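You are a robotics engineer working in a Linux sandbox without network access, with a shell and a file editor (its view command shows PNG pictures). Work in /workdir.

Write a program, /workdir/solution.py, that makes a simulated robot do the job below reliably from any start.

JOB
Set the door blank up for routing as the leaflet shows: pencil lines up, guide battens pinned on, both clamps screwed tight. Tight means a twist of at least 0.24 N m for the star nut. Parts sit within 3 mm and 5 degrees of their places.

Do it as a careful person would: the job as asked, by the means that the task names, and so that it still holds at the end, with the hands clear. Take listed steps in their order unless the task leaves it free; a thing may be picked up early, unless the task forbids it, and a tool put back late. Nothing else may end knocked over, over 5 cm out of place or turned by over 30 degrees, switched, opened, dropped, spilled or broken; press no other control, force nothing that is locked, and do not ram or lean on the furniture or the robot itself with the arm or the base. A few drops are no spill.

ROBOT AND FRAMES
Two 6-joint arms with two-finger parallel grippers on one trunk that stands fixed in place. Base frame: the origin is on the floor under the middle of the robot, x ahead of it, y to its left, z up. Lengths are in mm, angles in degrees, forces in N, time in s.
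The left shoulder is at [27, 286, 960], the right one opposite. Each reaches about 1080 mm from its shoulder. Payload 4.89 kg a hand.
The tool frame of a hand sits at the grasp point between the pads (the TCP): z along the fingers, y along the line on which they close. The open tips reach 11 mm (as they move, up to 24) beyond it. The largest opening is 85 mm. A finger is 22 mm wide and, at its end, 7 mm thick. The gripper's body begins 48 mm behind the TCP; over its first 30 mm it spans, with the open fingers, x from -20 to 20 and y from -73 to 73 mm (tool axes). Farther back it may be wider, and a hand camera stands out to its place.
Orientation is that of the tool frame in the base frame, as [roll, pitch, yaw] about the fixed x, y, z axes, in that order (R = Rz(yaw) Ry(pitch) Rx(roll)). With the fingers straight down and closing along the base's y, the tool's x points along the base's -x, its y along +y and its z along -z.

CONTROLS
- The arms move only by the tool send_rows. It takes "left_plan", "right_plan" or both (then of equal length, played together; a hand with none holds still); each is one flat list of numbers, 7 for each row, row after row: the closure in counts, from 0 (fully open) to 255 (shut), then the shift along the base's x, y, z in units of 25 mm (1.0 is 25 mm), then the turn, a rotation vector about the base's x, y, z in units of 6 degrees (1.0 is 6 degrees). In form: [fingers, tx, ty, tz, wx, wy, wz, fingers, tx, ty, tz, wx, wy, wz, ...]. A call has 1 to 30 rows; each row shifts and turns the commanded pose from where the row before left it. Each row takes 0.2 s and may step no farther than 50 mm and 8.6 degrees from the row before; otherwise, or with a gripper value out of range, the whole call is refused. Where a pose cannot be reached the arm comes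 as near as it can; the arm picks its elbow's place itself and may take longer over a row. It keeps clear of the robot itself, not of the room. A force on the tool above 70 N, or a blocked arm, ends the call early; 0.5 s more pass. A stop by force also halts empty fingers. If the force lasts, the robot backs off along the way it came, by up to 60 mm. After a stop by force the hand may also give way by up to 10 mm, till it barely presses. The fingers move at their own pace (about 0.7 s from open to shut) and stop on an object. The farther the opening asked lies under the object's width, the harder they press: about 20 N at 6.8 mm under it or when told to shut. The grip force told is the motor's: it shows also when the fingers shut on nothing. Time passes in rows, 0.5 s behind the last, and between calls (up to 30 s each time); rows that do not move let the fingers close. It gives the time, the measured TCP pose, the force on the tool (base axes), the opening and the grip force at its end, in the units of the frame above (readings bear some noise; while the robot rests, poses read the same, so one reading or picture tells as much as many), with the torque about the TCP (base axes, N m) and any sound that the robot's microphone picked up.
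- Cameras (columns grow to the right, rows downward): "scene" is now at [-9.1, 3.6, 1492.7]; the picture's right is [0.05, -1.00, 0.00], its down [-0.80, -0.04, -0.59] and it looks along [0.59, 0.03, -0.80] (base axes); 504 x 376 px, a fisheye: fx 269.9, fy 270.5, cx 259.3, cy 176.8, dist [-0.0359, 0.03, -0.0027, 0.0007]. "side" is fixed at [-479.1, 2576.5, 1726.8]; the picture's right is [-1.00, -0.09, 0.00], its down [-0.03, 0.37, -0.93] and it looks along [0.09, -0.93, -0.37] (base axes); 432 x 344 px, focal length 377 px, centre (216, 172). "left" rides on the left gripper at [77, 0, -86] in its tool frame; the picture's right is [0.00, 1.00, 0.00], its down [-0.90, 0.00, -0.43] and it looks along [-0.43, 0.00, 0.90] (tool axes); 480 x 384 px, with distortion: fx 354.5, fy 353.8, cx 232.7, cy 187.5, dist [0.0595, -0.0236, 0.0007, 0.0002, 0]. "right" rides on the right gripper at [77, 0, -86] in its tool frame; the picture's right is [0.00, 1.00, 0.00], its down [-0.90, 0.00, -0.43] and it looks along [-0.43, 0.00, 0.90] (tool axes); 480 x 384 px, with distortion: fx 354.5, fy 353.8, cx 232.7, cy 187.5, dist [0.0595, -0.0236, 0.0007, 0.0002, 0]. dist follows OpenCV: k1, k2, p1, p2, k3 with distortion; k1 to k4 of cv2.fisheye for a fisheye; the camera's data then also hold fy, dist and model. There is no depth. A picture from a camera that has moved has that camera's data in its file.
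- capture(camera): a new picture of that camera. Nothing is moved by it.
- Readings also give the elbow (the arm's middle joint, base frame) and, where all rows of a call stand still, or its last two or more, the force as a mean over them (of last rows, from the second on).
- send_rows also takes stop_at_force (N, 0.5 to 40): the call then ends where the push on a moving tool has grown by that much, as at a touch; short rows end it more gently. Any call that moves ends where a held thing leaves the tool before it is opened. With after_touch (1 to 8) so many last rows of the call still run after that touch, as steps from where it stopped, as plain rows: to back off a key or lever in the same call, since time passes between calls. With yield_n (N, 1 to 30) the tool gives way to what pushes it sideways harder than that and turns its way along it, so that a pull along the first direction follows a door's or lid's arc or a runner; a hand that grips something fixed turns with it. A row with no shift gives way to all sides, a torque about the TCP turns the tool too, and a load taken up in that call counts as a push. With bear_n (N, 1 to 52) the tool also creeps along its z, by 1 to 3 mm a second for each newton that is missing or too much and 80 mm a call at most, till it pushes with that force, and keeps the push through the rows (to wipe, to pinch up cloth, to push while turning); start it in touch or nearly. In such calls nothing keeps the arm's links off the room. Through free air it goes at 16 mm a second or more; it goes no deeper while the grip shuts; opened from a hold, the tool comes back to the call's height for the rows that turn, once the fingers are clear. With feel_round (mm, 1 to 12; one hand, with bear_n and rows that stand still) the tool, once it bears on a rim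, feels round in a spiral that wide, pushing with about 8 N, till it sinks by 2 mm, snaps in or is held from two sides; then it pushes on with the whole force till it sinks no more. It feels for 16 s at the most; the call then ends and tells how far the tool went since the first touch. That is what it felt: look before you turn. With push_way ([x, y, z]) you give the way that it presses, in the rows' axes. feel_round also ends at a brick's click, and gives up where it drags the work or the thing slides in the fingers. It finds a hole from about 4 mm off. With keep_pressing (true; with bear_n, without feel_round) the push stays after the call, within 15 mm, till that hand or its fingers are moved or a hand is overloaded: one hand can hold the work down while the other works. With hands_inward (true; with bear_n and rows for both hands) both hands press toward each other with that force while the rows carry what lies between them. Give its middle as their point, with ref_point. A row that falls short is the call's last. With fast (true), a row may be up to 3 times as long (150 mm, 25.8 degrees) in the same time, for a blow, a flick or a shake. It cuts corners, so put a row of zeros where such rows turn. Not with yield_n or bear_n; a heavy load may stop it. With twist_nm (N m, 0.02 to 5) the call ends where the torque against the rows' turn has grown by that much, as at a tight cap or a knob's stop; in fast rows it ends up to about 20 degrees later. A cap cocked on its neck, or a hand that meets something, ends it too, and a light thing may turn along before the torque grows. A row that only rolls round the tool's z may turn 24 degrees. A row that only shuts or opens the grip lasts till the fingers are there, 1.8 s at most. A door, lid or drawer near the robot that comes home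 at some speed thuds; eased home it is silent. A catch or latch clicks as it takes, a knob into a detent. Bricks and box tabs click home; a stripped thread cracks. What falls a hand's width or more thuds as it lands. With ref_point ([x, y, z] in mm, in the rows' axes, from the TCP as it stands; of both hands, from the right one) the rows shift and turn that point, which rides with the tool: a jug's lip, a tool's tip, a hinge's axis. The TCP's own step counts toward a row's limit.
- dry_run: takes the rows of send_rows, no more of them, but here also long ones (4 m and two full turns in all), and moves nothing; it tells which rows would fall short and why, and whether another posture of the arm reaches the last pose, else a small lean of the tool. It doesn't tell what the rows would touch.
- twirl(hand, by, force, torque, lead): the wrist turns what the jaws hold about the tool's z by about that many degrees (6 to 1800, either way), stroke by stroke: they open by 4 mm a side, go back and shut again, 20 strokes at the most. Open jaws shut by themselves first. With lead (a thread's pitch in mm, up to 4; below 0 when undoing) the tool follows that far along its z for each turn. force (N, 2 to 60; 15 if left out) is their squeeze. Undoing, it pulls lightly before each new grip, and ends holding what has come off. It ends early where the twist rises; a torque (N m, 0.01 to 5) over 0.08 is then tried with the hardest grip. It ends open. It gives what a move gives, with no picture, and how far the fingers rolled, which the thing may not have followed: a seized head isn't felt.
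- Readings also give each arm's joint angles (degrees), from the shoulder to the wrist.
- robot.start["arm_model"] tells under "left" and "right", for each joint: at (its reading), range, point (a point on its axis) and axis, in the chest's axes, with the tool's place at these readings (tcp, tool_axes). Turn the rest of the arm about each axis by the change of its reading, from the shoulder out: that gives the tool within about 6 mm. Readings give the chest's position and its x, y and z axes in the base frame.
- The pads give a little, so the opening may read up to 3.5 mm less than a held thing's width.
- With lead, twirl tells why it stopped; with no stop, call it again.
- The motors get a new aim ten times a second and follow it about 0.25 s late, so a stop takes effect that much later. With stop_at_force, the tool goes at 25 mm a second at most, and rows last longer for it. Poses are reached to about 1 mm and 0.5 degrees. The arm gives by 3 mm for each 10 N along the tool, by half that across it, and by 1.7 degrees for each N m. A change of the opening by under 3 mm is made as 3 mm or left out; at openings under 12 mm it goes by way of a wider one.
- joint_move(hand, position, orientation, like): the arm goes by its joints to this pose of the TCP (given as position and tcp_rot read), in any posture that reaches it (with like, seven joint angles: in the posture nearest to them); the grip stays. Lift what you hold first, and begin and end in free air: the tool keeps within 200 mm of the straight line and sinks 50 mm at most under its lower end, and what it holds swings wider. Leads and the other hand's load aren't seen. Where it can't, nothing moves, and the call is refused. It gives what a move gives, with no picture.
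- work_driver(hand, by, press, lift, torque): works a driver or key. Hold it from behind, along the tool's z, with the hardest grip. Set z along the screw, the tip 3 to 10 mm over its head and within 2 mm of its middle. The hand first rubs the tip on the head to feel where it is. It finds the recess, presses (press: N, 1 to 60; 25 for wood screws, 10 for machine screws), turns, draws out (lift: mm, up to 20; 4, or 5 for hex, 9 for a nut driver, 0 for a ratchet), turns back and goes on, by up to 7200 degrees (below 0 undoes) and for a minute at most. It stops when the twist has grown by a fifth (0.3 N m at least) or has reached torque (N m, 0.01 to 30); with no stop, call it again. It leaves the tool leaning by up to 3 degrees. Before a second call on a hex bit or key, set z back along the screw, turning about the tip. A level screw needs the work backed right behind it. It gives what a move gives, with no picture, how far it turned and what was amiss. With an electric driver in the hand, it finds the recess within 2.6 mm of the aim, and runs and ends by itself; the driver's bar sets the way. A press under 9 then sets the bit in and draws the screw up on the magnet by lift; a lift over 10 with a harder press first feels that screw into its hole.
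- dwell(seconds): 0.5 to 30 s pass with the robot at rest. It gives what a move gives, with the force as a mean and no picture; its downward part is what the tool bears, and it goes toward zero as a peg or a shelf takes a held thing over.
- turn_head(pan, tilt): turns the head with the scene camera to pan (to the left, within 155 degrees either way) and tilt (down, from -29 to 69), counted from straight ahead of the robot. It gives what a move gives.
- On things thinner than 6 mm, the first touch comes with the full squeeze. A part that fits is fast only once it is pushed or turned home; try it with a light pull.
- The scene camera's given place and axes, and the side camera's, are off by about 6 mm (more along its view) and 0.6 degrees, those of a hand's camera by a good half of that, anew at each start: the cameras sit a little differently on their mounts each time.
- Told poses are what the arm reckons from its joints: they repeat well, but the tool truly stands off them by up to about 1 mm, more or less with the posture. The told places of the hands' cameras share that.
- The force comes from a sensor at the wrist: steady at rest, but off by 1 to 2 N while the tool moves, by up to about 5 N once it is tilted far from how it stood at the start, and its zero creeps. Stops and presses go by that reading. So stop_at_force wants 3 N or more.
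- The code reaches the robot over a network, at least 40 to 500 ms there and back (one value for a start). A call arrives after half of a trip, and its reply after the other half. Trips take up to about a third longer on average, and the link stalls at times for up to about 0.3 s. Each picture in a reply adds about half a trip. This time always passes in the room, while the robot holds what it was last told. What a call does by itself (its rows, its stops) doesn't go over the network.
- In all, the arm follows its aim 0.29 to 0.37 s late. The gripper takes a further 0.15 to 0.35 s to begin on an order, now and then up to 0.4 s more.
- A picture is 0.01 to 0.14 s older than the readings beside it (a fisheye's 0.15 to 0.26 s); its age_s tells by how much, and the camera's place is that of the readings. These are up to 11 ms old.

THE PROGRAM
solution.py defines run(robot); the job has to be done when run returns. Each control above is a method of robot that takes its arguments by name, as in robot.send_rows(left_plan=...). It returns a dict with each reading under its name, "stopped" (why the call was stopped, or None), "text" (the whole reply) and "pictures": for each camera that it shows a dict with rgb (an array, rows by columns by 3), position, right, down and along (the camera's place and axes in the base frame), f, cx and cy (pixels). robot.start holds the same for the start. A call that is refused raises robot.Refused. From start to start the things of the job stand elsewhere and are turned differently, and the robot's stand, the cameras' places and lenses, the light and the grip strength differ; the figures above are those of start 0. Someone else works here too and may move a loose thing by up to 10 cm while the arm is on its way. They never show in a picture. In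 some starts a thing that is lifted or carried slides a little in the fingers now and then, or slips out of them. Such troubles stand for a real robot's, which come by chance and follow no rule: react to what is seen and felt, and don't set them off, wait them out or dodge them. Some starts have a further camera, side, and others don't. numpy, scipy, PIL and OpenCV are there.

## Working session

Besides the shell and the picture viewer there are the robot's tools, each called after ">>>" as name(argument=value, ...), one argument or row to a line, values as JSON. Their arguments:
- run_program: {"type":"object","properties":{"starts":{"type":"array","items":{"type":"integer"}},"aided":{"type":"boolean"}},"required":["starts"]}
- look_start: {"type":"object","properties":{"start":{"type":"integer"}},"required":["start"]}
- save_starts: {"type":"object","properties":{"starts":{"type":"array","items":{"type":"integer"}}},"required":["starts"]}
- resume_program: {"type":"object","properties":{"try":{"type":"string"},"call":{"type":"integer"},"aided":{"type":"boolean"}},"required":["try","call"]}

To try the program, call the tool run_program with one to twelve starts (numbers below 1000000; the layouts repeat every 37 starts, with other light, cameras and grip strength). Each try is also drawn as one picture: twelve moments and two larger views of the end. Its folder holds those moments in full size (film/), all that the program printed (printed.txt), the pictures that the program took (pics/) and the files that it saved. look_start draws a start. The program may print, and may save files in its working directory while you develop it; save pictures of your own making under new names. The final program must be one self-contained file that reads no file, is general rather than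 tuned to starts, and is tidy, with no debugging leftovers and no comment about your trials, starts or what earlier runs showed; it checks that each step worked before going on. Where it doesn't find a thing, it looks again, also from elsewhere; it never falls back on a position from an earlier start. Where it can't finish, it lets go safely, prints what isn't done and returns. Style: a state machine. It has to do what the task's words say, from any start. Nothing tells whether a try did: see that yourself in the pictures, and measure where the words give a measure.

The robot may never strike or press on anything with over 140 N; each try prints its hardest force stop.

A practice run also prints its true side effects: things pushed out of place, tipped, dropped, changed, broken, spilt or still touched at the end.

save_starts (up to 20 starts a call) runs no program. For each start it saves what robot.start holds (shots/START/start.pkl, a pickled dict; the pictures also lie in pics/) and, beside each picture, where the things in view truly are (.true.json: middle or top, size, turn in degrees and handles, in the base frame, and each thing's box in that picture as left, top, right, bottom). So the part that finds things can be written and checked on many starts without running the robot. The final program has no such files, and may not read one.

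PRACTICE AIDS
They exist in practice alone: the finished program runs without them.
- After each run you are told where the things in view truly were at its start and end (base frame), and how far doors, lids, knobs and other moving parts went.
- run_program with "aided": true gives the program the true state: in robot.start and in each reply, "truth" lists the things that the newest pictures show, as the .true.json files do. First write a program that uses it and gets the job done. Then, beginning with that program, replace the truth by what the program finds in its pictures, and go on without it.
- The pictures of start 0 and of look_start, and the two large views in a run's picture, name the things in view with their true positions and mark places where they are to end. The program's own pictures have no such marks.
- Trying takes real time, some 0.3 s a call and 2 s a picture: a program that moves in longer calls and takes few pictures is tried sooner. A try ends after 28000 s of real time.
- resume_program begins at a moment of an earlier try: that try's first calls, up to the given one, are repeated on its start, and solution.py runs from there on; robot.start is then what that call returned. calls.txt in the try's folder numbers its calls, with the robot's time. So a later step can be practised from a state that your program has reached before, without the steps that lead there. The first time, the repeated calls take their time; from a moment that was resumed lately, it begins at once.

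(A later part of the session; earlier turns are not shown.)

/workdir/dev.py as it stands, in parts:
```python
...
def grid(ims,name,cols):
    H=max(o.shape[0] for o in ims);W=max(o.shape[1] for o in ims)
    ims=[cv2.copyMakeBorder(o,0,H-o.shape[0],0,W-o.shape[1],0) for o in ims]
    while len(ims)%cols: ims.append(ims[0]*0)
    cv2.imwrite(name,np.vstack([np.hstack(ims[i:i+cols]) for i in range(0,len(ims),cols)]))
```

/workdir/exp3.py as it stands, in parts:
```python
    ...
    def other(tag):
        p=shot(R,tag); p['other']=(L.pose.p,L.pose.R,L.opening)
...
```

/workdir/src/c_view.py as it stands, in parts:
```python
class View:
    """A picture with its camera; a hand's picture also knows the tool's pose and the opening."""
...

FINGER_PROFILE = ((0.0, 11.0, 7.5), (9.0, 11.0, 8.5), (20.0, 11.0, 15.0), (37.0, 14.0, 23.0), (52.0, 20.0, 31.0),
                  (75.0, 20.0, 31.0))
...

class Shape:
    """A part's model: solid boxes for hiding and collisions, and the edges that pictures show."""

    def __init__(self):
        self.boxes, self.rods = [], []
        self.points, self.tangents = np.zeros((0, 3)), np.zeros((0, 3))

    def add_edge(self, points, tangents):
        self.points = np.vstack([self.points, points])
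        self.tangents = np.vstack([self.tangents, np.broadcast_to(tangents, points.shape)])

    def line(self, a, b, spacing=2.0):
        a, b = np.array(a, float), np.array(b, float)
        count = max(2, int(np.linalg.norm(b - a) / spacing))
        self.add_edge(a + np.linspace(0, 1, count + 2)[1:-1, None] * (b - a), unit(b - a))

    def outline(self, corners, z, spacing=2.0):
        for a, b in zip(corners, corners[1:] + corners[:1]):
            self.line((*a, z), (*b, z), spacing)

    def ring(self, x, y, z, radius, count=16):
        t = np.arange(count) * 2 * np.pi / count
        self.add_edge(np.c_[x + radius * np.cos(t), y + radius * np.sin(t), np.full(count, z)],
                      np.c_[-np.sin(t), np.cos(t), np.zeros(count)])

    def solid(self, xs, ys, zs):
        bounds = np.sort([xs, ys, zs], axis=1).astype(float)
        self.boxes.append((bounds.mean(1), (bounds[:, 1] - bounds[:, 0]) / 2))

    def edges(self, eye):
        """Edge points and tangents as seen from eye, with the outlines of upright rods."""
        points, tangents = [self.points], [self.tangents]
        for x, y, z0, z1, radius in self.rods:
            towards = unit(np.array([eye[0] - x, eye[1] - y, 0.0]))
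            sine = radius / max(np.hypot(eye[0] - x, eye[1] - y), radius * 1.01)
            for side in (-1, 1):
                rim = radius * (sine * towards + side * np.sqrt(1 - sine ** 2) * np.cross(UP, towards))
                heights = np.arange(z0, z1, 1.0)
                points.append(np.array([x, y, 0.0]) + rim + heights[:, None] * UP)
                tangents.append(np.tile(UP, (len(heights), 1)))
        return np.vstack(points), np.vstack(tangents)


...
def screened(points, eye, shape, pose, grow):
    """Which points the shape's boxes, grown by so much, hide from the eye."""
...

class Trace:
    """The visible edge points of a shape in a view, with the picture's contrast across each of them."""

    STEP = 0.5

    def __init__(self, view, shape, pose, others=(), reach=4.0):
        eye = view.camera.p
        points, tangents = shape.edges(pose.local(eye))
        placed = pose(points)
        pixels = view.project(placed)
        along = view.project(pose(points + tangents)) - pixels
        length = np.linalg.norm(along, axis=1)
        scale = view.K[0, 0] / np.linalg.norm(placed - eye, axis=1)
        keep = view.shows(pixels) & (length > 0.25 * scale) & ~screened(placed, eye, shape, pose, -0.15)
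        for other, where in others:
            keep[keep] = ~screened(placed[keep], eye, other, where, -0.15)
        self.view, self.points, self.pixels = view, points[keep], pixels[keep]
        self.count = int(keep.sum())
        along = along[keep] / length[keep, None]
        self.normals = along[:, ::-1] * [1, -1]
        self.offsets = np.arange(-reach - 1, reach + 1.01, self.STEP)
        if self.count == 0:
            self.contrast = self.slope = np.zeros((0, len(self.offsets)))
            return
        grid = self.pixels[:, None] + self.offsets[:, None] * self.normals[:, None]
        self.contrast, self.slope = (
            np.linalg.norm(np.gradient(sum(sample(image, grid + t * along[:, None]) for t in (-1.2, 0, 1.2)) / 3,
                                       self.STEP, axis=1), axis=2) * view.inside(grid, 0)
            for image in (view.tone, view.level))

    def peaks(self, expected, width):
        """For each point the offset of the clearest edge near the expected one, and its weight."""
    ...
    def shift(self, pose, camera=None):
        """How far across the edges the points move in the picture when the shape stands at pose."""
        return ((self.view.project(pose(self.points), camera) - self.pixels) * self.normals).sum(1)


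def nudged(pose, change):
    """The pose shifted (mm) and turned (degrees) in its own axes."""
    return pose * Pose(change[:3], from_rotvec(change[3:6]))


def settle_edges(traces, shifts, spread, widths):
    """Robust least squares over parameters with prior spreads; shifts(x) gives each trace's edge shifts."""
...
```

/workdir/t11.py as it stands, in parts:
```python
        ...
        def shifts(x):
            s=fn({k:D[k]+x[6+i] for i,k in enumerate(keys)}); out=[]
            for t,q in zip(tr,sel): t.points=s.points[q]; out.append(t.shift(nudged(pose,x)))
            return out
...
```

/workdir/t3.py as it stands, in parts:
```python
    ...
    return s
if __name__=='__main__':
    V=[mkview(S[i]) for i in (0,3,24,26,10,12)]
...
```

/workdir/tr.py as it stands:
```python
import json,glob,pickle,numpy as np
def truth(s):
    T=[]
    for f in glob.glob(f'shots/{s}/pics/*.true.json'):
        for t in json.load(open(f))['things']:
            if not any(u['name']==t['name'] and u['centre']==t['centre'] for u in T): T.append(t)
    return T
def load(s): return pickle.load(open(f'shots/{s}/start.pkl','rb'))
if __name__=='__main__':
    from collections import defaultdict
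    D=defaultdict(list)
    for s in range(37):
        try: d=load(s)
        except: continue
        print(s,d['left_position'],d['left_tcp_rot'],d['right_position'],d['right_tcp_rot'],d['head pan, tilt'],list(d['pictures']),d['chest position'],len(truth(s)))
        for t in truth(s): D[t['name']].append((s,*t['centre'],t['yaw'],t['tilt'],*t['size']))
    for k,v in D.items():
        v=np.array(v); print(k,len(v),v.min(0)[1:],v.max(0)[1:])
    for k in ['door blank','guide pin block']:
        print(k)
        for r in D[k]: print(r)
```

```bash
cd /workdir && cat > src/a_core.py <<'EOF'
import itertools
from functools import lru_cache

import cv2
import numpy as np
from scipy.spatial.transform import Rotation

# ---------------------------------------------------------------- geometry

HANDS = ("left", "right")
UP = np.array([0.0, 0.0, 1.0])


def turn(axis, degrees):
    """Rotation matrix about the x, y or z axis."""
    c, s = np.cos(np.radians(degrees)), np.sin(np.radians(degrees))
    i, j = {"x": (1, 2), "y": (2, 0), "z": (0, 1)}[axis]
    m = np.eye(3)
    m[i, i], m[i, j], m[j, i], m[j, j] = c, -s, s, c
    return m


def from_rotvec(degrees):
    return cv2.Rodrigues(np.radians(np.asarray(degrees, float)))[0]


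def to_rotvec(matrix):
    return Rotation.from_matrix(matrix).as_rotvec(degrees=True)


def wrap(degrees, period=360.0):
    return (degrees + period / 2) % period - period / 2


def norm(v):
    return np.linalg.norm(v, axis=-1)


def unit(v):
    return v / norm(v)[..., None]


def cross(a, b):
    return np.array([a[1] * b[2] - a[2] * b[1], a[2] * b[0] - a[0] * b[2], a[0] * b[1] - a[1] * b[0]])


class Pose:
    """A rigid transform: position p (mm) and rotation R."""

    def __init__(self, p=(0, 0, 0), R=None):
        self.p = np.array(p, float)
        self.R = np.eye(3) if R is None else np.array(R, float)

    def __mul__(self, other):
        return Pose(self.p + self.R @ other.p, self.R @ other.R)

    def __call__(self, points):
        return np.asarray(points, float) @ self.R.T + self.p

    def inv(self):
        return Pose(-self.R.T @ self.p, self.R.T)

    def local(self, points):
        return (np.asarray(points, float) - self.p) @ self.R

    def moved(self, shift):
        return Pose(self.p + shift, self.R)

    def raised(self, height):
        return self.moved(UP * height)

    def at_height(self, z):
        return self.raised(z - self.p[2])

    def nudged(self, change):
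        """Shifted (mm) and turned (degrees) in its own axes."""
        return self * Pose(change[:3], from_rotvec(change[3:6]))

    @property
    def yaw(self):
        return float(np.degrees(np.arctan2(self.R[1, 0], self.R[0, 0])))

    @property
    def lean(self):
        return float(np.degrees(np.arccos(np.clip(self.R[2, 2], -1, 1))))

    def __repr__(self):
        return "(%.1f, %.1f, %.1f; yaw %.2f, lean %.2f)" % (*self.p, self.yaw, self.lean)


def flat(x, y, z, yaw=0.0):
    return Pose((x, y, z), turn("z", yaw))


def box_skin(xs, ys, zs, spacing):
    """Points on the faces of a box."""
    axes = [np.linspace(a, b, max(2, int(np.ceil(abs(b - a) / spacing)) + 1)) for a, b in (xs, ys, zs)]
    points = np.stack(np.meshgrid(*axes, indexing="ij"), -1).reshape(-1, 3)
    return points[((points == points[0]) | (points == points[-1])).any(1)]


# ---------------------------------------------------------------- the robot's build

DOWN = np.diag([-1.0, 1.0, -1.0])
MOUNT = Pose((77, 0, -86.4), turn("y", -25.5) @ turn("z", 90))
SHOULDERS = {"left": np.array([60.0, 420.0, 960.0]), "right": np.array([60.0, -420.0, 960.0])}
ROLL_LIMIT = 170.0
LINK_RADIUS = 70.0


def hand_pose(point, yaw=0.0, tilt=0.0, skew=0.0):
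    """Fingers down, turned by yaw, leaning away from the camera by tilt and along the closing line by skew."""
    return Pose(point, turn("z", yaw) @ turn("y", -tilt) @ turn("x", skew) @ DOWN)


def stance(tool):
    """Yaw, tilt and skew of a tool pose."""
    return Rotation.from_matrix(tool.R @ DOWN).as_euler("ZYX", degrees=True) * [1, -1, 1]


def tip_reach(opening):
    """How far the fingertips stand beyond the TCP at an opening."""
    return np.sqrt(57.5 ** 2 - (opening / 2 - 5.7) ** 2) - 32.8


def posture(hand, tool):
    """Inverse kinematics: reach to spare (mm), wrist roll (degrees) and the places of the wrist's joints."""
    side = 1.0 if hand == "left" else -1.0
    base, z = SHOULDERS[hand], tool.R[:, 2]
    wrist = tool.p - 242.0 * z
    w = wrist - base
    heading = np.arctan2(w[1], w[0]) + side * np.arcsin(min(1.0, 134.0 / np.hypot(w[0], w[1])))
    inward = side * np.array([np.sin(heading), -np.cos(heading), 0.0])
    link = side * unit(cross(inward, z))
    knuckle = wrist - 100.0 * link
    fore = knuckle - 127.0 * inward
    roll = np.degrees(np.arctan2(link @ tool.R[:, 1], -link @ tool.R[:, 0]))
    return 817.0 - norm(fore - base), -roll, np.array([fore, knuckle, wrist])


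@lru_cache(maxsize=None)
def hand_skin(opening):
    """Points on the fingers and on the rest of the hand, in the tool's frame."""
    tip, y = tip_reach(opening), opening / 2
    finger = np.vstack([box_skin((-11, 11), (y, y + 7.5), (tip - 7, tip), 2.5),
                        box_skin((-11, 11), (y, y + 13.5), (tip - 38, tip - 6), 4.0)])
    links = np.vstack([box_skin((-15, 15), (y, y + 28), (tip - 50, tip - 39), 9.0),
                       box_skin((-17, 17), (y, min(y + 40, 75)), (tip - 70, tip - 50), 12.0),
                       box_skin((-19, 19), (0, 75), (-92, tip - 70), 14.0)])
    body = np.vstack([box_skin((-20, 20), (-25, 25), (-70, -48), 14.0), box_skin((-36, 36), (-36, 36), (-200, -100), 18.0),
                      box_skin((62, 100), (-13, 13), (-114, -82), 13.0), box_skin((-57, -35), (-16, 16), (-120, -80), 14.0)])
    return np.vstack([finger, finger * [1, -1, 1]]), np.vstack([links, links * [1, -1, 1], body])


def finger_pieces(opening):
    """Convex pieces that enclose the finger on the tool's +y side."""
    tip, y = tip_reach(opening), opening / 2
    profile = ((0, 11, 0, 7.5), (5, 11, 0, 8), (7, 11, 0, 13.5), (35, 11, 0, 14), (42, 15, 0, 30), (56, 19, -0.4 * y, 38),
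               (80, 20, -0.7 * y, 52))
    rims = [[(x, y + side, tip - up) for x in (-half, half) for side in (inner, outer)]
            for up, half, inner, outer in profile]
    return [np.array(a + b) for a, b in zip(rims, rims[1:])]


def sweep(hand, start, goal, step, turn_step=7.5):
    """Poses on the straight way from start to goal, easing in and out, turning the way that the wrist allows."""
    a, b = stance(start), stance(goal)
    change = b - a
    roll_change = posture(hand, goal)[1] - posture(hand, start)[1]
    change[0] = wrap(change[0] + roll_change) - roll_change
    rows = max(norm(goal.p - start.p) / step, np.abs(change).sum() / turn_step)
    weights = np.r_[0.5, np.ones(int(np.ceil(rows - 1))), 0.5] if rows > 0.5 else np.ones(1)
    return [hand_pose(start.p + t * (goal.p - start.p), *(a + t * change)) for t in np.cumsum(weights) / weights.sum()]
EOF
cat > src/b_arm.py <<'EOF'


class Arm:
    """One arm with its latest readings; turns waypoints into rows."""

    def __init__(self, robot, hand):
        self.robot, self.hand = robot, hand
        self.reply = robot.start
        self.asked = self.opening
        self.mount = MOUNT

    @property
    def pose(self):
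        angles = self.reply[self.hand + "_tcp_rot"]
        return Pose(self.reply[self.hand + "_position"], Rotation.from_euler("xyz", angles, degrees=True).as_matrix())

    @property
    def opening(self):
        return self.reply[self.hand + "_gripper_width"]

    @property
    def force(self):
        return np.array(self.reply[self.hand + "_contact_force"], float)

    def send(self, poses, **options):
        """Play one row for each pose; tells whether all of them ran."""
        counts = float(np.clip((85.0 - self.asked) * 3.0, 0, 255))
        last = self.pose
        for first in range(0, len(poses), 30):
            plan = []
            for pose in poses[first:first + 30]:
                plan += [counts, *(pose.p - last.p) / 25.0, *to_rotvec(pose.R @ last.R.T) / 6.0]
                last = pose
            self.reply = self.robot.send_rows(**{self.hand + "_plan": [float(v) for v in plan]}, **options)
            if self.reply["stopped"]:
                return False
        return True

    def go(self, *waypoints, step=40.0, **options):
        poses = []
        for start, goal in zip((self.pose,) + waypoints, waypoints):
            poses += sweep(self.hand, start, goal, step)
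        return self.send(poses + poses[-1:], **options)

    def grip(self, opening):
        self.asked = opening
        self.send([self.pose] * 2)

    def look(self):
        return View(self.robot.capture(camera=self.hand)["pictures"][self.hand], self)
EOF
python3 - <<'EOF'
s=open('/workdir/src/c_view.py').read()
a=s.index('FINGER_PROFILE'); b=s.index('class Trace')
s=s[:a]+'''class Shape:
    """A model: solid boxes and upright rods, and the edges that pictures show of it."""

    def __init__(self):
        self.boxes, self.rods = [], []
        self.points, self.tangents = np.zeros((0, 3)), np.zeros((0, 3))

    def add_edge(self, points, tangents):
        self.points = np.vstack([self.points, points])
        self.tangents = np.vstack([self.tangents, np.broadcast_to(tangents, points.shape)])

    def line(self, a, b, spacing=3.0):
        a, b = np.array(a, float), np.array(b, float)
        count = max(3, int(norm(b - a) / spacing))
        self.add_edge(a + np.linspace(0, 1, count + 2)[1:-1, None] * (b - a), unit(b - a))

    def outline(self, corners, z, spacing=3.0):
        for a, b in zip(corners, corners[1:] + corners[:1]):
            self.line((*a, z), (*b, z), spacing)

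    def ring(self, x, y, z, radius, count=16):
        t = np.arange(count) * 2 * np.pi / count
        points = np.c_[x + radius * np.cos(t), y + radius * np.sin(t), np.full(count, z)]
        self.add_edge(points, unit(np.roll(points, -1, 0) - np.roll(points, 1, 0)))

    def prism(self, corners, height, spacing=3.0):
        self.outline(corners, height, spacing)
        self.outline(corners, 0, 2 * spacing)
        for corner in corners:
            self.line((*corner, 0), (*corner, height), spacing)

    def solid(self, xs, ys, zs):
        self.boxes.append(np.sort([xs, ys, zs], axis=1).astype(float).T)

    def rod(self, x, y, zs, radius, seen=(0, 0)):
        """An upright cylinder whose outline shows between the heights seen."""
        self.rods.append((np.array([x, y], float), zs, radius, seen))

    def edges(self, eye):
        """Edge points and tangents as seen from eye."""
        points, tangents = [self.points], [self.tangents]
        for middle, _, radius, seen in self.rods:
            towards = eye[:2] - middle
            sine = radius / max(norm(towards), radius * 1.01)
            heights = np.arange(*seen, 1.0)
            for side in (-1, 1):
                rim = middle + radius * unit(sine * towards + side * np.sqrt(1 - sine ** 2) * towards[::-1] * [-1, 1])
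                points.append(np.c_[np.tile(rim, (len(heights), 1)), heights])
                tangents.append(np.tile(UP, (len(heights), 1)))
        return np.vstack(points), np.vstack(tangents)

    def hulls(self):
        """The corners of each solid."""
        t = np.arange(12) * np.pi / 6
        return ([np.array(list(itertools.product(*box.T))) for box in self.boxes]
                + [np.array([(*(middle + radius * np.array([np.cos(a), np.sin(a)])), z) for a in t for z in zs])
                   for middle, zs, radius, _ in self.rods])

    def hides(self, pose, points, eye, grow=-0.15):
        """Which points the solids, grown by so much, hide from the eye."""
        points, eye = pose.local(points), pose.local(eye)
        ray = eye - points
        ray[np.abs(ray) < 1e-9] = 1e-9
        spans = []
        for low, high in self.boxes:
            a, b = (low - grow - points) / ray, (high + grow - points) / ray
            spans.append((np.minimum(a, b).max(1), np.maximum(a, b).min(1)))
        for middle, zs, radius, _ in self.rods:
            offset, length = points[:, :2] - middle, (ray[:, :2] ** 2).sum(1)
            nearest = -(offset * ray[:, :2]).sum(1) / length
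            half = np.sqrt(np.maximum(nearest ** 2 - ((offset ** 2).sum(1) - (radius + grow) ** 2) / length, 0))
            a, b = (zs[0] - grow - points[:, 2]) / ray[:, 2], (zs[1] + grow - points[:, 2]) / ray[:, 2]
            spans.append((np.maximum(nearest - half, np.minimum(a, b)), np.minimum(nearest + half, np.maximum(a, b))))
        return np.any([(near < far) & (far > 0) & (near < 1) for near, far in spans] + [np.zeros(len(ray), bool)], 0)


def rectangle(half_x, half_y):
    return [(-half_x, -half_y), (half_x, -half_y), (half_x, half_y), (-half_x, half_y)]


'''+s[b:]
s=s.replace('~screened(placed, eye, shape, pose, -0.15)','~shape.hides(pose, placed, eye)').replace('~screened(placed[keep], eye, other, where, -0.15)','~other.hides(where, placed[keep], eye)')
s=s.replace('np.linalg.norm(along, axis=1)','norm(along)').replace('np.linalg.norm(placed - eye, axis=1)','norm(placed - eye)')
a=s.index('def nudged')
s=s[:a]+'''def settle_edges(traces, shifts, x, spread, widths):
    """Robust least squares on parameters x with prior spreads about zero; shifts(x) gives each trace's edge shifts."""
    x, spread = x.copy(), np.asarray(spread, float)
    free = np.flatnonzero(spread > 0)
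    base = np.concatenate(shifts(x))
    jacobian = np.stack([(np.concatenate(shifts(x + np.eye(len(x))[i] * 0.05)) - base) / 0.05 for i in free], 1)
    for width in widths:
        expected = shifts(x)
        found, weight = (np.concatenate(v) for v in zip(*[t.peaks(e, 1.5 * width) for t, e in zip(traces, expected)]))
        miss = found - np.concatenate(expected)
        for _ in range(2):
            w = weight / (1 + (miss / width) ** 2) ** 2 / 0.6 ** 2
            normal = jacobian.T @ (jacobian * w[:, None]) + np.diag(spread[free] ** -2.0)
            step = np.linalg.solve(normal, jacobian.T @ (w * miss) - x[free] / spread[free] ** 2)
            x[free] += step
            miss = miss - jacobian @ step
    return x, weight * (np.abs(miss) < 1.0)


def passes(reach):
    """Search widths (pixels) of the passes of a fit, from coarse to fine."""
    return [(r, (r / 2.2, r / 3, r / 4)) for r in (reach * 0.55 ** k for k in range(5)) if r > 4] + [(3, (1.4, 1, 0.7, 0.5))]


def fit_pose(shape, pose, views, spread, others=(), reach=6.0):
    """The pose near the given one at which the shape's edges match the views, and the share of them that do."""
    x = np.zeros(6)
    for width, widths in passes(reach):
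        traces = [t for t in (Trace(view, shape, pose.nudged(x), others, width) for view in views) if t.count]
        if sum(t.count for t in traces) < 15:
            return pose, 0.0
        x, matched = settle_edges(traces, lambda v: [t.shift(pose.nudged(v)) for t in traces], x, spread, widths)
    return pose.nudged(x), float(matched.mean())
'''
s='\n\n# ---------------------------------------------------------------- pictures and model fitting'+s[1:]
open('/workdir/src/c_view.py','w').write(s)
EOF
cat > src/d_parts.py <<'EOF'


# ---------------------------------------------------------------- the jig and its parts
# The jig's frame lies at the middle of its board's top, with the studs on its y axis.
# A part's frame lies at the middle of its underside, with x along its length; a pin's under its head.

BOARD = 15.0
SIGNS = (-1, 1)


def jig_shape():
    shape = Shape()
    shape.solid((-103.8, 103.8), (-194.8, 194.8), (-BOARD, 0))
    shape.outline(rectangle(103.8, 194.8), 0, 5.0)
    for b in SIGNS:
        for a in SIGNS:
            stop = (85.8, 120.8), (63.1, 120.8), (63.1, 133.8), (98.8, 133.8), (98.8, 98.1), (85.8, 98.1)
            shape.prism([(a * x, b * y) for x, y in stop], 41.5, 2.0)
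            shape.solid((a * 63.1, a * 98.8), (b * 120.8, b * 133.8), (0, 41.5))
            shape.solid((a * 85.8, a * 98.8), (b * 98.1, b * 133.8), (0, 41.5))
            shape.ring(a * 88.2, b * 180.1, 0, 3.5, 8)
            shape.rod(a * 57, b * 70, (0, 10), 4.0)
        shape.prism([(x, b * 175 + y) for x, y in rectangle(21.9, 10.8)], 45.8, 2.0)
        shape.solid((-21.9, 21.9), (b * 164.2, b * 185.8), (0, 45.8))
        shape.rod(0, b * 146, (0, 74), 3.95, seen=(48, 70))
        shape.ring(0, b * 146, 73.8, 3.15)
    return shape


def finger_shape(opening):
    """The sharp edges of the pads, in the tool's frame."""
    shape, tip = Shape(), tip_reach(opening) - 1.7
    for side in SIGNS:
        inner, outer = side * (opening / 2 - 0.5), side * (opening / 2 + 7.7)
        shape.line((9.64, inner, tip), (9.64, outer, tip), 0.8)
        shape.line((-6.6, inner, tip), (6.6, inner, tip), 0.7)
        shape.line((-9.64, inner, tip - 4), (-9.64, inner, tip - 25), 1.0)
        shape.line((9.64, outer, tip), (9.64, outer, tip - 5), 0.8)
    return shape


def slab(length, width, height, holes=(), radius=0.0):
    shape = Shape()
    shape.solid((-length / 2, length / 2), (-width / 2, width / 2), (0, height))
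    shape.prism(rectangle(length / 2, width / 2), height, 3.0 if length > 100 else 2.0)
    for x, y in holes:
        shape.ring(x, y, height, radius, 24)
    return shape


def door_shape():
    shape = slab(240, 170, 12, rectangle(108, 73), 3.1)
    for a in SIGNS:
        shape.ring(a * 28, 0, 12, 17.8, 60)
    return shape


def long_batten_shape():
    shape = Shape()
    shape.solid((-95.2, 95.2), (-12, 12), (0, 16))
    shape.solid((-120, 120), (-12, 12), (0, 8))
    shape.outline(rectangle(95.2, 12), 16)
    shape.outline(rectangle(120, 12), 0, 6.0)
    for a in SIGNS:
        shape.ring(a * 108, 0, 8, 3.6, 24)
        shape.outline([(a * 107.6 + x, y) for x, y in rectangle(12.4, 12)], 8, 2.0)
    return shape


def short_batten_shape():
    shape = Shape()
    shape.solid((-60.2, 60.2), (-12, 12), (0, 16))
    shape.solid((-85, 85), (-12, 12), (8, 16))
    shape.outline(rectangle(85, 12), 16, 2.5)
    shape.outline(rectangle(60.2, 12), 0, 6.0)
    for a in SIGNS:
        shape.ring(a * 73, 0, 16, 3.6, 24)
    return shape


def nut_shape():
    shape = Shape()
    shape.rod(0, 0, (0, 19), 9.0)
    shape.rod(0, 0, (10, 19), 14.0)
    for a in np.arange(6) * np.pi / 3:
        shape.rod(13.5 * np.cos(a), 13.5 * np.sin(a), (10, 19), 4.2)
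    shape.ring(0, 0, 19.15, 16.25 + 1.9 * np.cos(np.arange(72) * np.pi / 6), 72)
    shape.ring(0, 0, 18.8, 3.8, 24)
    return shape


def pin_shape():
    shape = Shape()
    shape.rod(0, 0, (0, 13), 7.0, seen=(0.5, 11.5))
    shape.rod(0, 0, (-22, 0), 3.0, seen=(-20.5, -1))
    shape.rod(0, 0, (-26, -22), 1.3)
    shape.ring(0, 0, 0, 7.0, 28)
    shape.ring(0, 0, 13.6, 5.3, 24)
    shape.ring(0, 0, -26, 1.3, 10)
    return shape


class Kind:
    """A kind of thing: its size as it lies, its model, its colour and, for the job's parts, where they belong."""

    def __init__(self, name, size, shape, colour, count=1, seats=(), period=180, lying=Pose()):
        self.name, self.size, self.shape, self.colour = name, np.array(size, float), shape, colour
        self.count, self.seats, self.period, self.lying = count, list(seats), period, lying
        corners = np.vstack(shape.hulls())
        self.skin = box_skin(*zip(corners.min(0), corners.max(0)), 12.0)


JIG = Kind("jig", (207.6, 389.6, 0), jig_shape(), "wood")
STRIP = Kind("backing strip", (238, 56, 18), slab(238, 56, 18, [(-70, 0), (70, 0)], 4.75), "wood", 2,
             [flat(x, 0, 0, 90) for x in (57, -57)])
DOOR = Kind("door blank", (240, 170, 12), door_shape(), "wood", 1, [flat(0, 0, 18, 90)])
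LONG = Kind("long batten", (240, 24, 16), long_batten_shape(), "wood", 2, [flat(x, 0, 30, 90) for x in (73, -73)])
SHORT = Kind("short batten", (170, 24, 16), short_batten_shape(), "wood", 2, [flat(0, y, 30) for y in (108, -108)])
PIN = Kind("guide pin", (40, 14, 14), pin_shape(), "blue", 4, [flat(x, y, 46) for x in (73, -73) for y in (-108, 108)],
           period=360, lying=Pose((0, 0, 7), turn("y", 90)))
BAR = Kind("clamp bar", (80, 24, 12), slab(80, 24, 12, [(0, 0)], 4.75), "blue", 2, [flat(0, y, 46, 90) for y in (146, -146)])
NUT = Kind("star nut", (34, 34, 20), nut_shape(), "dark", 2, [flat(0, y, 58) for y in (146, -146)], period=60)
BLOCK = Kind("pin block", (140, 40, 22), slab(140, 40, 22), "wood")
REST = Kind("door rest", (184, 110, 22), slab(184, 110, 22), "wood")
ORDER = (STRIP, DOOR, LONG, SHORT, PIN, BAR, NUT)


class Thing:
    """A thing on the bench; seat is its place in the jig once it has been put there."""

    def __init__(self, kind, pose):
        self.kind, self.pose, self.seat = kind, pose, None

    @property
    def model(self):
        return self.kind.shape, self.pose

    def __repr__(self):
        return "%s at %s" % (self.kind.name, self.pose)
EOF
cat > t12.py <<'EOF'
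exec(open('dev.py').read())
for h in HANDS:
  for y in (-100,0,100): print(h,y,posture(h,hand_pose((800,0,800),y))[:2])
print([len(x) for x in hand_skin(30)])
EOF
python3 t12.py
```

```text
left -100 (np.float64(72.17508690321074), np.float64(-79.4830305608853))
left 0 (np.float64(72.17508690321074), np.float64(20.516969439114703))
left 100 (np.float64(72.17508690321074), np.float64(120.51696943911469))
right -100 (np.float64(72.17508690321074), np.float64(-120.51696943911469))
right 0 (np.float64(72.17508690321074), np.float64(-20.516969439114703))
right 100 (np.float64(72.17508690321074), np.float64(79.4830305608853))
[676, 732]
```

```bash
cd /workdir && sed -i 's/change\[0\] = wrap(change\[0\] + roll_change) - roll_change/change[0] = wrap(change[0] - roll_change) + roll_change/' src/a_core.py && df -h . | tail -1; ls runs/005_start0 runs/005_start0/pics; du -sh runs/*; cat runs/005_start0/pics/$(ls runs/005_start0/pics | grep -m1 'right.json'); head -5 runs/005_start0/calls.txt; python3 - <<'EOF'
import pickle,cv2,glob,numpy as np
S=pickle.load(open('/workdir/runs/005_start0/shots.pkl','rb'))
f=sorted(glob.glob('/workdir/runs/005_start0/pics/*right*.*g'))
print(f, S[0].keys())
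for x in f[:3]: print(x,np.abs(cv2.imread(x)[:,:,::-1].astype(int)-S[0]['rgb']).max())
EOF
python3 - <<'EOF'
import sys; sys.path.insert(0,'/workdir')
import os; os.chdir('/workdir')
exec(open('dev.py').read())
from tr import *
for s in range(37):
    d=load(s); r=Rotation.from_euler('xyz',d['right_tcp_rot'],degrees=True).as_matrix()
    print(s,np.round(d['left_position']),np.round(d['right_position']),round(posture('right',Pose(d['right_position'],r))[2][0][1]),end=' | ' if s%2==0 else '\n')
EOF
```

```text
/dev/vda        252G  1.6G   80G   2% /
runs/005_start0:
calls.txt
film
film.png
pics
printed.txt
shots.pkl
solution.py

runs/005_start0/pics:
000_left.json
000_left.png
000_right.json
000_right.png
000_scene.json
000_scene.png
000_side.json
000_side.png
004_right.json
004_right.png
006_right.json
006_right.png
009_right.json
009_right.png
011_right.json
011_right.png
015_right.json
015_right.png
017_right.json
017_right.png
080_right.json
080_right.png
082_right.json
082_right.png
087_right.json
087_right.png
26M	runs/003_start0
39M	runs/004_start0
12M	runs/005_start0
{"position": [485.5, -424.9, 1200.7], "right": [0.0006, 1.0, 0.0004], "down": [0.9024, -0.0007, 0.4309], "along": [0.4309, 0.0001, -0.9024], "f": 354.5, "cx": 232.7, "cy": 187.5, "fy": 353.8, "dist": [0.0595, -0.0236, 0.0007, 0.0002, 0], "model": "radial", "age_s": 0.105}1 2.4 s send_rows
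2 6.5 s send_rows
3 6.6 s capture
4 8.8 s send_rows
5 8.9 s capture
['/workdir/runs/005_start0/pics/000_right.png', '/workdir/runs/005_start0/pics/004_right.png', '/workdir/runs/005_start0/pics/006_right.png', '/workdir/runs/005_start0/pics/009_right.png', '/workdir/runs/005_start0/pics/011_right.png', '/workdir/runs/005_start0/pics/015_right.png', '/workdir/runs/005_start0/pics/017_right.png', '/workdir/runs/005_start0/pics/080_right.png', '/workdir/runs/005_start0/pics/082_right.png', '/workdir/runs/005_start0/pics/087_right.png'] dict_keys(['position', 'right', 'down', 'along', 'f', 'cx', 'cy', 'fy', 'dist', 'model', 'age_s', 'rgb', 'tag', 'cam', 'tcp', 'aim', 'opening', 'truth', 'other'])
/workdir/runs/005_start0/pics/000_right.png 253
/workdir/runs/005_start0/pics/004_right.png 0
/workdir/runs/005_start0/pics/006_right.png 239
0 [ 536.  165. 1105.] [ 563. -425. 1114.] -520 | 1 [ 659.  242. 1085.] [ 286. -549. 1073.] -523
2 [ 633.  310. 1036.] [ 520. -209. 1057.] -351 | 3 [ 614.  222. 1084.] [ 633. -205. 1032.] -344
4 [ 541.  148. 1069.] [ 559. -323. 1122.] -442 | 5 [ 635.  223. 1033.] [ 530. -181. 1107.] -327
6 [ 642.  232. 1097.] [ 686. -385. 1065.] -494 | 7 [ 508.  238. 1103.] [ 525. -195. 1117.] -339
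8 [ 658.  253. 1016.] [ 474. -298. 1124.] -423 | 9 [ 638.  248. 1073.] [ 503. -248. 1124.] -383
10 [ 679.  237. 1025.] [ 595. -304. 1096.] -427 | 11 [ 657.  210. 1052.] [ 569. -268. 1032.] -399
12 [ 533.  173. 1104.] [ 635. -392. 1017.] -498 | 13 [ 596.  345. 1092.] [ 600. -191. 1107.] -333
14 [ 528.  190. 1090.] [ 624. -341. 1102.] -457 | 15 [ 523.  204. 1100.] [ 501. -250. 1102.] -385
16 [ 510.  232. 1107.] [ 690. -354. 1064.] -469 | 17 [ 580.  255. 1056.] [ 623. -345. 1050.] -461
18 [ 558.  230. 1099.] [ 656. -440. 1049.] -537 | 19 [ 610.  178. 1061.] [ 671. -278. 1015.] -406
20 [ 576.  239. 1101.] [ 649. -305. 1095.] -429 | 21 [ 527.  193. 1113.] [ 517. -307. 1103.] -429
22 [ 624.  182. 1036.] [ 677. -411. 1022.] -515 | 23 [ 527.  192. 1062.] [ 516. -219. 1124.] -359
24 [ 534.  172. 1047.] [ 527. -190. 1121.] -335 | 25 [ 525.  198. 1089.] [ 520. -207. 1107.] -349
26 [ 534.  173. 1099.] [ 648. -405. 1081.] -509 | 27 [ 588.  250. 1052.] [ 622. -252. 1108.] -385
28 [ 579.  213. 1093.] [ 503. -248. 1066.] -383 | 29 [ 521.  208. 1028.] [ 688. -314. 1059.] -437
30 [ 546.  129. 1048.] [ 488. -276. 1112.] -406 | 31 [ 531.  180. 1124.] [ 275. -561. 1048.] -525
32 [ 612.  175. 1029.] [ 604. -313. 1024.] -435 | 33 [ 542.  143. 1060.] [ 515. -220. 1081.] -360
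34 [ 539.  261. 1105.] [ 644. -262. 1039.] -393 | 35 [ 613.  237. 1057.] [ 576. -405. 1114.] -505
36 [ 540.  152. 1064.] [ 612. -315. 1094.] -437 | 
```

```bash
cd /workdir && cat > src/e_bench.py <<'EOF'


# ---------------------------------------------------------------- what is known of the bench

MAP_CORNER, MAP_SIZE = np.array([350.0, -850.0]), (1000, 1700)
MARGINS = (8, 4, 2, 1)


class Bench:
    """The table, the jig and the things on them, as far as they have been seen."""

    def __init__(self, table, wall):
        self.table, self.wall, self.front = table, wall, None
        self.jig = None
        self.things = []
        self.clutter = np.zeros(MAP_SIZE, np.float32)

    def loose(self, kind=None):
        return [t for t in self.things if t.seat is None and kind in (None, t.kind)]

    def models(self, without=()):
        return [(JIG.shape, self.jig)] + [t.model for t in self.things if t not in without]


class Relief:
    """The bench as a map of heights in 1 mm cells, widened by each of the margins; tells what a hand would meet."""

    def __init__(self, bench, without=()):
        self.bench = bench
        heights = bench.clutter.copy()
        hulls = [pose(hull) for shape, pose in bench.models(without) for hull in shape.hulls()] if bench.jig else []
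        for hull in sorted(hulls, key=lambda h: h[:, 2].max()):
            cells = cv2.convexHull(((hull[:, :2] - MAP_CORNER)[:, ::-1] * 16).round().astype(np.int32))
            cv2.fillConvexPoly(heights, cells, float(hull[:, 2].max() - bench.table), shift=4)
        heights = np.maximum(heights, bench.clutter)
        self.layers = {}
        for margin in range(1, MARGINS[0] + 1):
            heights = cv2.dilate(heights, cv2.getStructuringElement(cv2.MORPH_CROSS if margin % 2 else cv2.MORPH_RECT, (3, 3)))
            if margin in MARGINS:
                self.layers[margin] = heights

    def gap(self, points, margin):
        """The least height of the points over whatever stands within the margin of them."""
        if points[:, 1].min() < self.bench.wall + margin + 4:
            return -np.inf
        cells = np.clip((points[:, :2] - MAP_CORNER).round().astype(int), 0, np.array(MAP_SIZE) - 1)
        return (points[:, 2] - self.layers[margin][cells[:, 0], cells[:, 1]]).min() - self.bench.table

    def reaches(self, hand, tool, spare=2.0):
        """Whether the arm gets there with its links clear of the wall and the bench."""
        reach, roll, joints = posture(hand, tool)
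        if reach < spare or abs(roll) > ROLL_LIMIT or joints[:, 1].min() < self.bench.wall + LINK_RADIUS:
            return False
        around = np.array([(0, 0, -1), (0.7, 0, -0.7), (-0.7, 0, -0.7), (0, 0.7, -0.7), (0, -0.7, -0.7)]) * (LINK_RADIUS - 12)
        return self.gap((joints[:, None] + around).reshape(-1, 3), 4) > 5

    def room(self, tool, opening):
        """The widest margin that the hand keeps from everything round it, or 0."""
        fingers, body = (tool(points) for points in hand_skin(round(opening)))
        for margin in MARGINS:
            if self.gap(fingers, margin) > 0.4 and self.gap(body, max(margin, 2)) > 3:
                return margin
        return 0

    def passable(self, hand, start, goal, skin):
        """Whether the hand and its load, given as points in the tool's frame, go freely from start to goal."""
        upright = norm(goal.p[:2] - start.p[:2]) < 0.5 and np.abs(goal.R - start.R).max() < 0.01
        return all(self.reaches(hand, tool, 0.0) and (upright or self.gap(tool(skin), 8) > 8)
                   for tool in sweep(hand, start, goal, 15.0))

    def route(self, hand, start, goal, opening, load=()):
        """Waypoints of a free way: straight, else over the things between, else round by the table's front."""
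        skin = np.vstack([*hand_skin(round(opening)), *load])
        if self.passable(hand, start, goal, skin):
            return [goal]
        for pull in (0, 60, 140):
            for height in (35, 60, 90, 125, 170, 230):
                via = []
                for end in (start, goal):
                    top = end.raised(max(0.0, self.bench.table + height - end(skin)[:, 2].min()))
                    near = drawn_in(hand, top.moved((-pull, 0, 0)))
                    rise = next((p for p in (top, end.raised((top.p[2] - end.p[2]) / 2)) if posture(hand, p)[0] > 0), end)
                    via.append([rise, near])
                way = [start] + via[0] + via[1][::-1] + [goal]
                way = [start] + [b for a, b in zip(way, way[1:]) if norm(b.p - a.p) > 0.01 or np.abs(b.R - a.R).max() > 1e-4]
                if all(self.passable(hand, a, b, skin) for a, b in zip(way, way[1:])):
                    return way[1:]
        return None


def drawn_in(hand, tool):
    """The pose, moved toward the shoulder as far as it takes to be within easy reach."""
    inward = unit((SHOULDERS[hand] - tool.p) * [1, 1, 0])
    for _ in range(20):
        if posture(hand, tool)[0] > 8:
            break
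        tool = tool.moved(8 * inward)
    return tool


def vantages(hand, relief, target, distance, yaw=0.0, yaws=(0, 25, -25, 50, -50, 90, -90)):
    """Tool poses that show the target clear of the fingers, the most upright and least turned first."""
    options = []
    for swing, tilt, skew in itertools.product(yaws, range(-20, 41, 10), (0, 12, -12, 24, -24, 36, -36)):
        tool = hand_pose((0, 0, 0), yaw + swing, tilt, skew)
        camera = tool * MOUNT
        sight = camera.R @ unit(np.array([0, -0.12, 1.0]))
        slant = np.degrees(np.arccos(-sight[2]))
        options.append((slant + abs(swing) / 6 + abs(skew) / 10, tool.moved(target - distance * sight - camera.p)))
    for _, tool in sorted(options, key=lambda option: option[0]):
        if relief.reaches(hand, tool, 8.0) and relief.gap(tool(np.vstack(hand_skin(85))), 8) > 15:
            yield tool
EOF
cat > src/x_exp.py <<'EOF'

import pickle
SHOTS=[]
_look=Arm.look
def _dev_look(self,tag=''):
    r=self.robot.capture(camera=self.hand); p=dict(r['pictures'][self.hand]); v=View(p,self)
    p.update(tag=tag,cam=self.hand,tcp=(self.pose.p,self.pose.R),opening=self.opening,truth=r.get('truth'),mount=(self.mount.p,self.mount.R)); del p['rgb']
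    SHOTS.append(p); v.index=len(SHOTS)-1; v.truth=r.get('truth')
    return v
Arm.look=_dev_look
def save(): pickle.dump(SHOTS,open('shots.pkl','wb'))
np.set_printoptions(precision=2,suppress=True,linewidth=170)
EOF
cat >> dev.py <<'EOF'
def shots(run):
    import os
    S=pickle.load(open(run+'/shots.pkl','rb'))
    if 'rgb' in S[0]: return S
    F=[f for f in sorted(glob.glob(run+'/pics/*.png'),key=lambda f:int(os.path.basename(f).split('_')[0])) if int(os.path.basename(f).split('_')[0])>0 and ('left' in f or 'right' in f)]
    for s,f in zip(S,F): s['rgb']=cv2.imread(f)[:,:,::-1].copy()
    return S
EOF
cat > exp4.py <<'EOF'
def run(robot):
    A={h:Arm(robot,h) for h in HANDS}; L,R=A['left'],A['right']
    b=Bench(740,posture('right',R.pose)[2][0][1]-LINK_RADIUS-1)
    def view(a,target,d,tag,**k):
        rel=Relief(b); t=next(vantages(a.hand,rel,np.array(target,float),d,**k),None)
        if t is None: print('no vantage',target); return
        ok=a.go(t,step=48); print(tag,a.hand,target,t.p.round(),stance(t).round(),ok); return a.look(tag)
    park={'left':hand_pose((480,420,1120)),'right':hand_pose((500,-300,1120))}
    L.go(park['left'])
    view(R,(780,-520,740),480,'wall')
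    b.wall=-565
    for x,y in ((700,-440),(930,-440),(930,-150),(700,-150)): view(R,(x,y,740),400,'survey')
    for yaw,tilt in ((-70,0),(0,0),(75,0)): view(R,(820,-60,770),300,'cal',yaw=yaw,yaws=(0,))
    R.go(park['right'])
    for x,y in ((700,440),(930,440),(930,150),(700,150)): view(L,(x,y,740),400,'survey')
    for yaw,tilt in ((70,0),(0,0),(-75,0)): view(L,(820,60,770),300,'cal',yaw=yaw,yaws=(0,))
    save()
EOF
cat > build.sh <<'EOF'
#!/bin/bash
# usage: build.sh [extra files]
cat src/[a-w]_*.py "$@" > solution.py && python3 -m py_compile solution.py && wc -l solution.py
EOF
chmod +x build.sh; ./build.sh src/x_exp.py exp4.py
```

```text
733 solution.py
```

>>> run_program(
  starts=[0,13],
  aided=true,
)

```text
start 0: the program ran to its end; ended at 47 s after 32 calls; force stops 0; side effects: none; picture: runs/006_start0/film.png
truly, at the start (base frame, mm): door blank middle [858.0, 323.0, 768.0], turned -5.0 degrees; guide pin middle [765.0, 483.0, 747.0], turned -157.0 degrees; guide pin middle [627.0, 273.0, 747.0], turned 13.0 degrees; guide pin middle [620.0, 96.0, 747.0], turned 32.0 degrees; guide pin middle [627.0, 343.0, 747.0], turned -170.0 degrees; backing strip middle [694.0, 86.0, 749.0], turned -84.0 degrees; long guide batten middle [910.0, -269.0, 748.0], turned -5.0 degrees; short guide batten middle [936.0, -402.0, 748.0], turned -90.0 degrees; clamp bar middle [992.0, -496.0, 746.0], turned 104.0 degrees; backing strip middle [675.0, -249.0, 749.0], turned -87.0 degrees; long guide batten middle [846.0, -336.0, 748.0], turned -6.0 degrees; short guide batten middle [863.0, -536.0, 748.0], turned -163.0 degrees; clamp bar middle [671.0, -565.0, 746.0], turned -178.0 degrees; star nut middle [626.0, -415.0, 750.0],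 turned -157.0 degrees; star nut middle [734.0, -429.0, 750.0], turned -133.0 degrees; guide pin block middle [670.0, 315.0, 751.0], turned -90.0 degrees
truly, at the end (base frame, mm): door blank middle [858.0, 323.0, 768.0], turned -5.0 degrees; backing strip middle [694.0, 86.0, 749.0], turned -84.0 degrees; long guide batten middle [910.0, -269.0, 748.0], turned -5.0 degrees; short guide batten middle [936.0, -402.0, 748.0], turned -90.0 degrees; clamp bar middle [992.0, -496.0, 746.0], turned 104.0 degrees; backing strip middle [675.0, -249.0, 749.0], turned -87.0 degrees; long guide batten middle [846.0, -336.0, 748.0], turned -6.0 degrees; short guide batten middle [863.0, -536.0, 748.0], turned -163.0 degrees; clamp bar middle [671.0, -565.0, 746.0], turned -178.0 degrees; star nut middle [626.0, -415.0, 750.0], turned -157.0 degrees; star nut middle [734.0, -429.0, 750.0], turned -133.0 degrees; guide pin block middle [670.0, 315.0, 751.0], turned -90.0 degrees; leaflet middle [1143.0, -120.0, 873.0], turned -90.0 degrees
wall right (780, -520, 740) [ 767. -443. 1108.] [  0. -10. -12.] True
survey right (700, -440, 740) [ 734. -400. 1032.] [ 50. -20.   0.] True
survey right (930, -440, 740) [ 879. -379. 1026.] [  0.  -0. -12.] True
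survey right (930, -150, 740) [ 879. -211. 1026.] [ 0. -0. 12.] True
survey right (700, -150, 740) [ 752. -150. 1032.] [  0. -20.   0.] True
cal right (820, -60, 770) [ 837. -107.  962.] [-70. -20.   0.] True
cal right (820, -60, 770) [ 835. -101.  964.] [  0. -10.  12.] True
cal right (820, -60, 770) [793.  -3. 958.] [ 75. -20. -12.] True
survey left (700, 440, 740) [ 752.  440. 1032.] [  0. -20.   0.] True
survey left (930, 440, 740) [ 879.  440. 1033.] [ 0. -0.  0.] True
survey left (930, 150, 740) [ 879.  211. 1026.] [  0.  -0. -12.] True
survey left (700, 150, 740) [ 752.  150. 1032.] [  0. -20.   0.] True
cal left (820, 60, 770) [837. 107. 962.] [ 70. -20.   0.] True
cal left (820, 60, 770) [835. 101. 964.] [  0. -10. -12.] True
cal left (820, 60, 770) [793.   3. 958.] [-75. -20.  12.] True

start 13: the program ran to its end; ended at 52 s after 32 calls; force stops 0; side effects: none; picture: runs/006_start13/film.png
truly, at the start (base frame, mm): door blank middle [851.0, 351.0, 768.0], turned -1.0 degrees; guide pin middle [807.0, 521.0, 747.0], turned 52.0 degrees; guide pin middle [751.0, 480.0, 747.0], turned -49.0 degrees; guide pin middle [679.0, 608.0, 747.0], turned 58.0 degrees; guide pin middle [753.0, 547.0, 747.0], turned 139.0 degrees; backing strip middle [671.0, 206.0, 749.0], turned -90.0 degrees; long guide batten middle [869.0, -155.0, 748.0], turned -2.0 degrees; short guide batten middle [916.0, -286.0, 748.0], turned -88.0 degrees; clamp bar middle [707.0, -322.0, 746.0], turned 66.0 degrees; backing strip middle [678.0, -116.0, 749.0], turned -91.0 degrees; long guide batten middle [937.0, -237.0, 748.0], turned 2.0 degrees; short guide batten middle [1020.0, -404.0, 748.0], turned -47.0 degrees; clamp bar middle [731.0, -417.0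, 746.0], turned -173.0 degrees; star nut middle [905.0, -367.0, 750.0], turned 91.0 degrees; star nut middle [847.0, -355.0, 750.0], turned -100.0 degrees; guide pin block middle [670.0, 415.0, 751.0], turned -90.0 degrees
truly, at the end (base frame, mm): door blank middle [851.0, 351.0, 768.0], turned -1.0 degrees; backing strip middle [671.0, 206.0, 749.0], turned -90.0 degrees; long guide batten middle [869.0, -155.0, 748.0], turned -2.0 degrees; short guide batten middle [916.0, -286.0, 748.0], turned -88.0 degrees; clamp bar middle [707.0, -322.0, 746.0], turned 66.0 degrees; backing strip middle [678.0, -116.0, 749.0], turned -91.0 degrees; long guide batten middle [937.0, -237.0, 748.0], turned 2.0 degrees; short guide batten middle [1020.0, -404.0, 748.0], turned -47.0 degrees; clamp bar middle [731.0, -417.0, 746.0], turned -173.0 degrees; star nut middle [905.0, -367.0, 750.0], turned 91.0 degrees; star nut middle [847.0, -355.0, 750.0], turned -100.0 degrees; leaflet middle [1147.0, 43.0, 873.0], turned -96.0 degrees; guide pin block middle [670.0, 415.0, 751.0], turned -90.0 degrees
wall right (780, -520, 740) [ 756. -303. 1047.] [  0. -10. -36.] True
survey right (700, -440, 740) [ 734. -400. 1032.] [ 50. -20.   0.] True
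survey right (930, -440, 740) [ 879. -379. 1026.] [  0.  -0. -12.] True
survey right (930, -150, 740) [ 879. -211. 1026.] [ 0. -0. 12.] True
survey right (700, -150, 740) [ 752. -150. 1032.] [  0. -20.   0.] True
cal right (820, -60, 770) [ 837. -107.  962.] [-70. -20.   0.] True
cal right (820, -60, 770) [ 835. -101.  964.] [  0. -10.  12.] True
cal right (820, -60, 770) [793.  -3. 958.] [ 75. -20. -12.] True
survey left (700, 440, 740) [ 752.  440. 1032.] [  0. -20.   0.] True
survey left (930, 440, 740) [ 879.  440. 1033.] [ 0. -0.  0.] True
survey left (930, 150, 740) [ 879.  211. 1026.] [  0.  -0. -12.] True
survey left (700, 150, 740) [ 752.  150. 1032.] [  0. -20.   0.] True
cal left (820, 60, 770) [837. 107. 962.] [ 70. -20.   0.] True
cal left (820, 60, 770) [835. 101. 964.] [  0. -10. -12.] True
cal left (820, 60, 770) [793.   3. 958.] [-75. -20.  12.] True
```

```bash
cd /workdir && cat > show.py <<'EOF'
import sys
exec(open('dev.py').read())
def sheet(ims,name,cols=3,f=1.0):
    out=[]
    for i,im in ims:
        im=cv2.resize(im[::-1,::-1,::-1],None,fx=f,fy=f,interpolation=cv2.INTER_AREA if f<1 else cv2.INTER_CUBIC); cv2.putText(im,str(i),(5,20),0,0.6,(0,255,255),2); out.append(im)
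    grid(out,name,cols)
if __name__=='__main__':
    S=shots(sys.argv[1]); idx=[i for i in eval(sys.argv[2]) if i<len(S)]
    sheet([('%d %s'%(i,S[i]['tag']),S[i]['rgb']) for i in idx],'v/a.png',int(sys.argv[3]),float(sys.argv[4]))
EOF
python3 show.py runs/006_start13 "range(15)" 4 0.8
```

```text
(no output)
```

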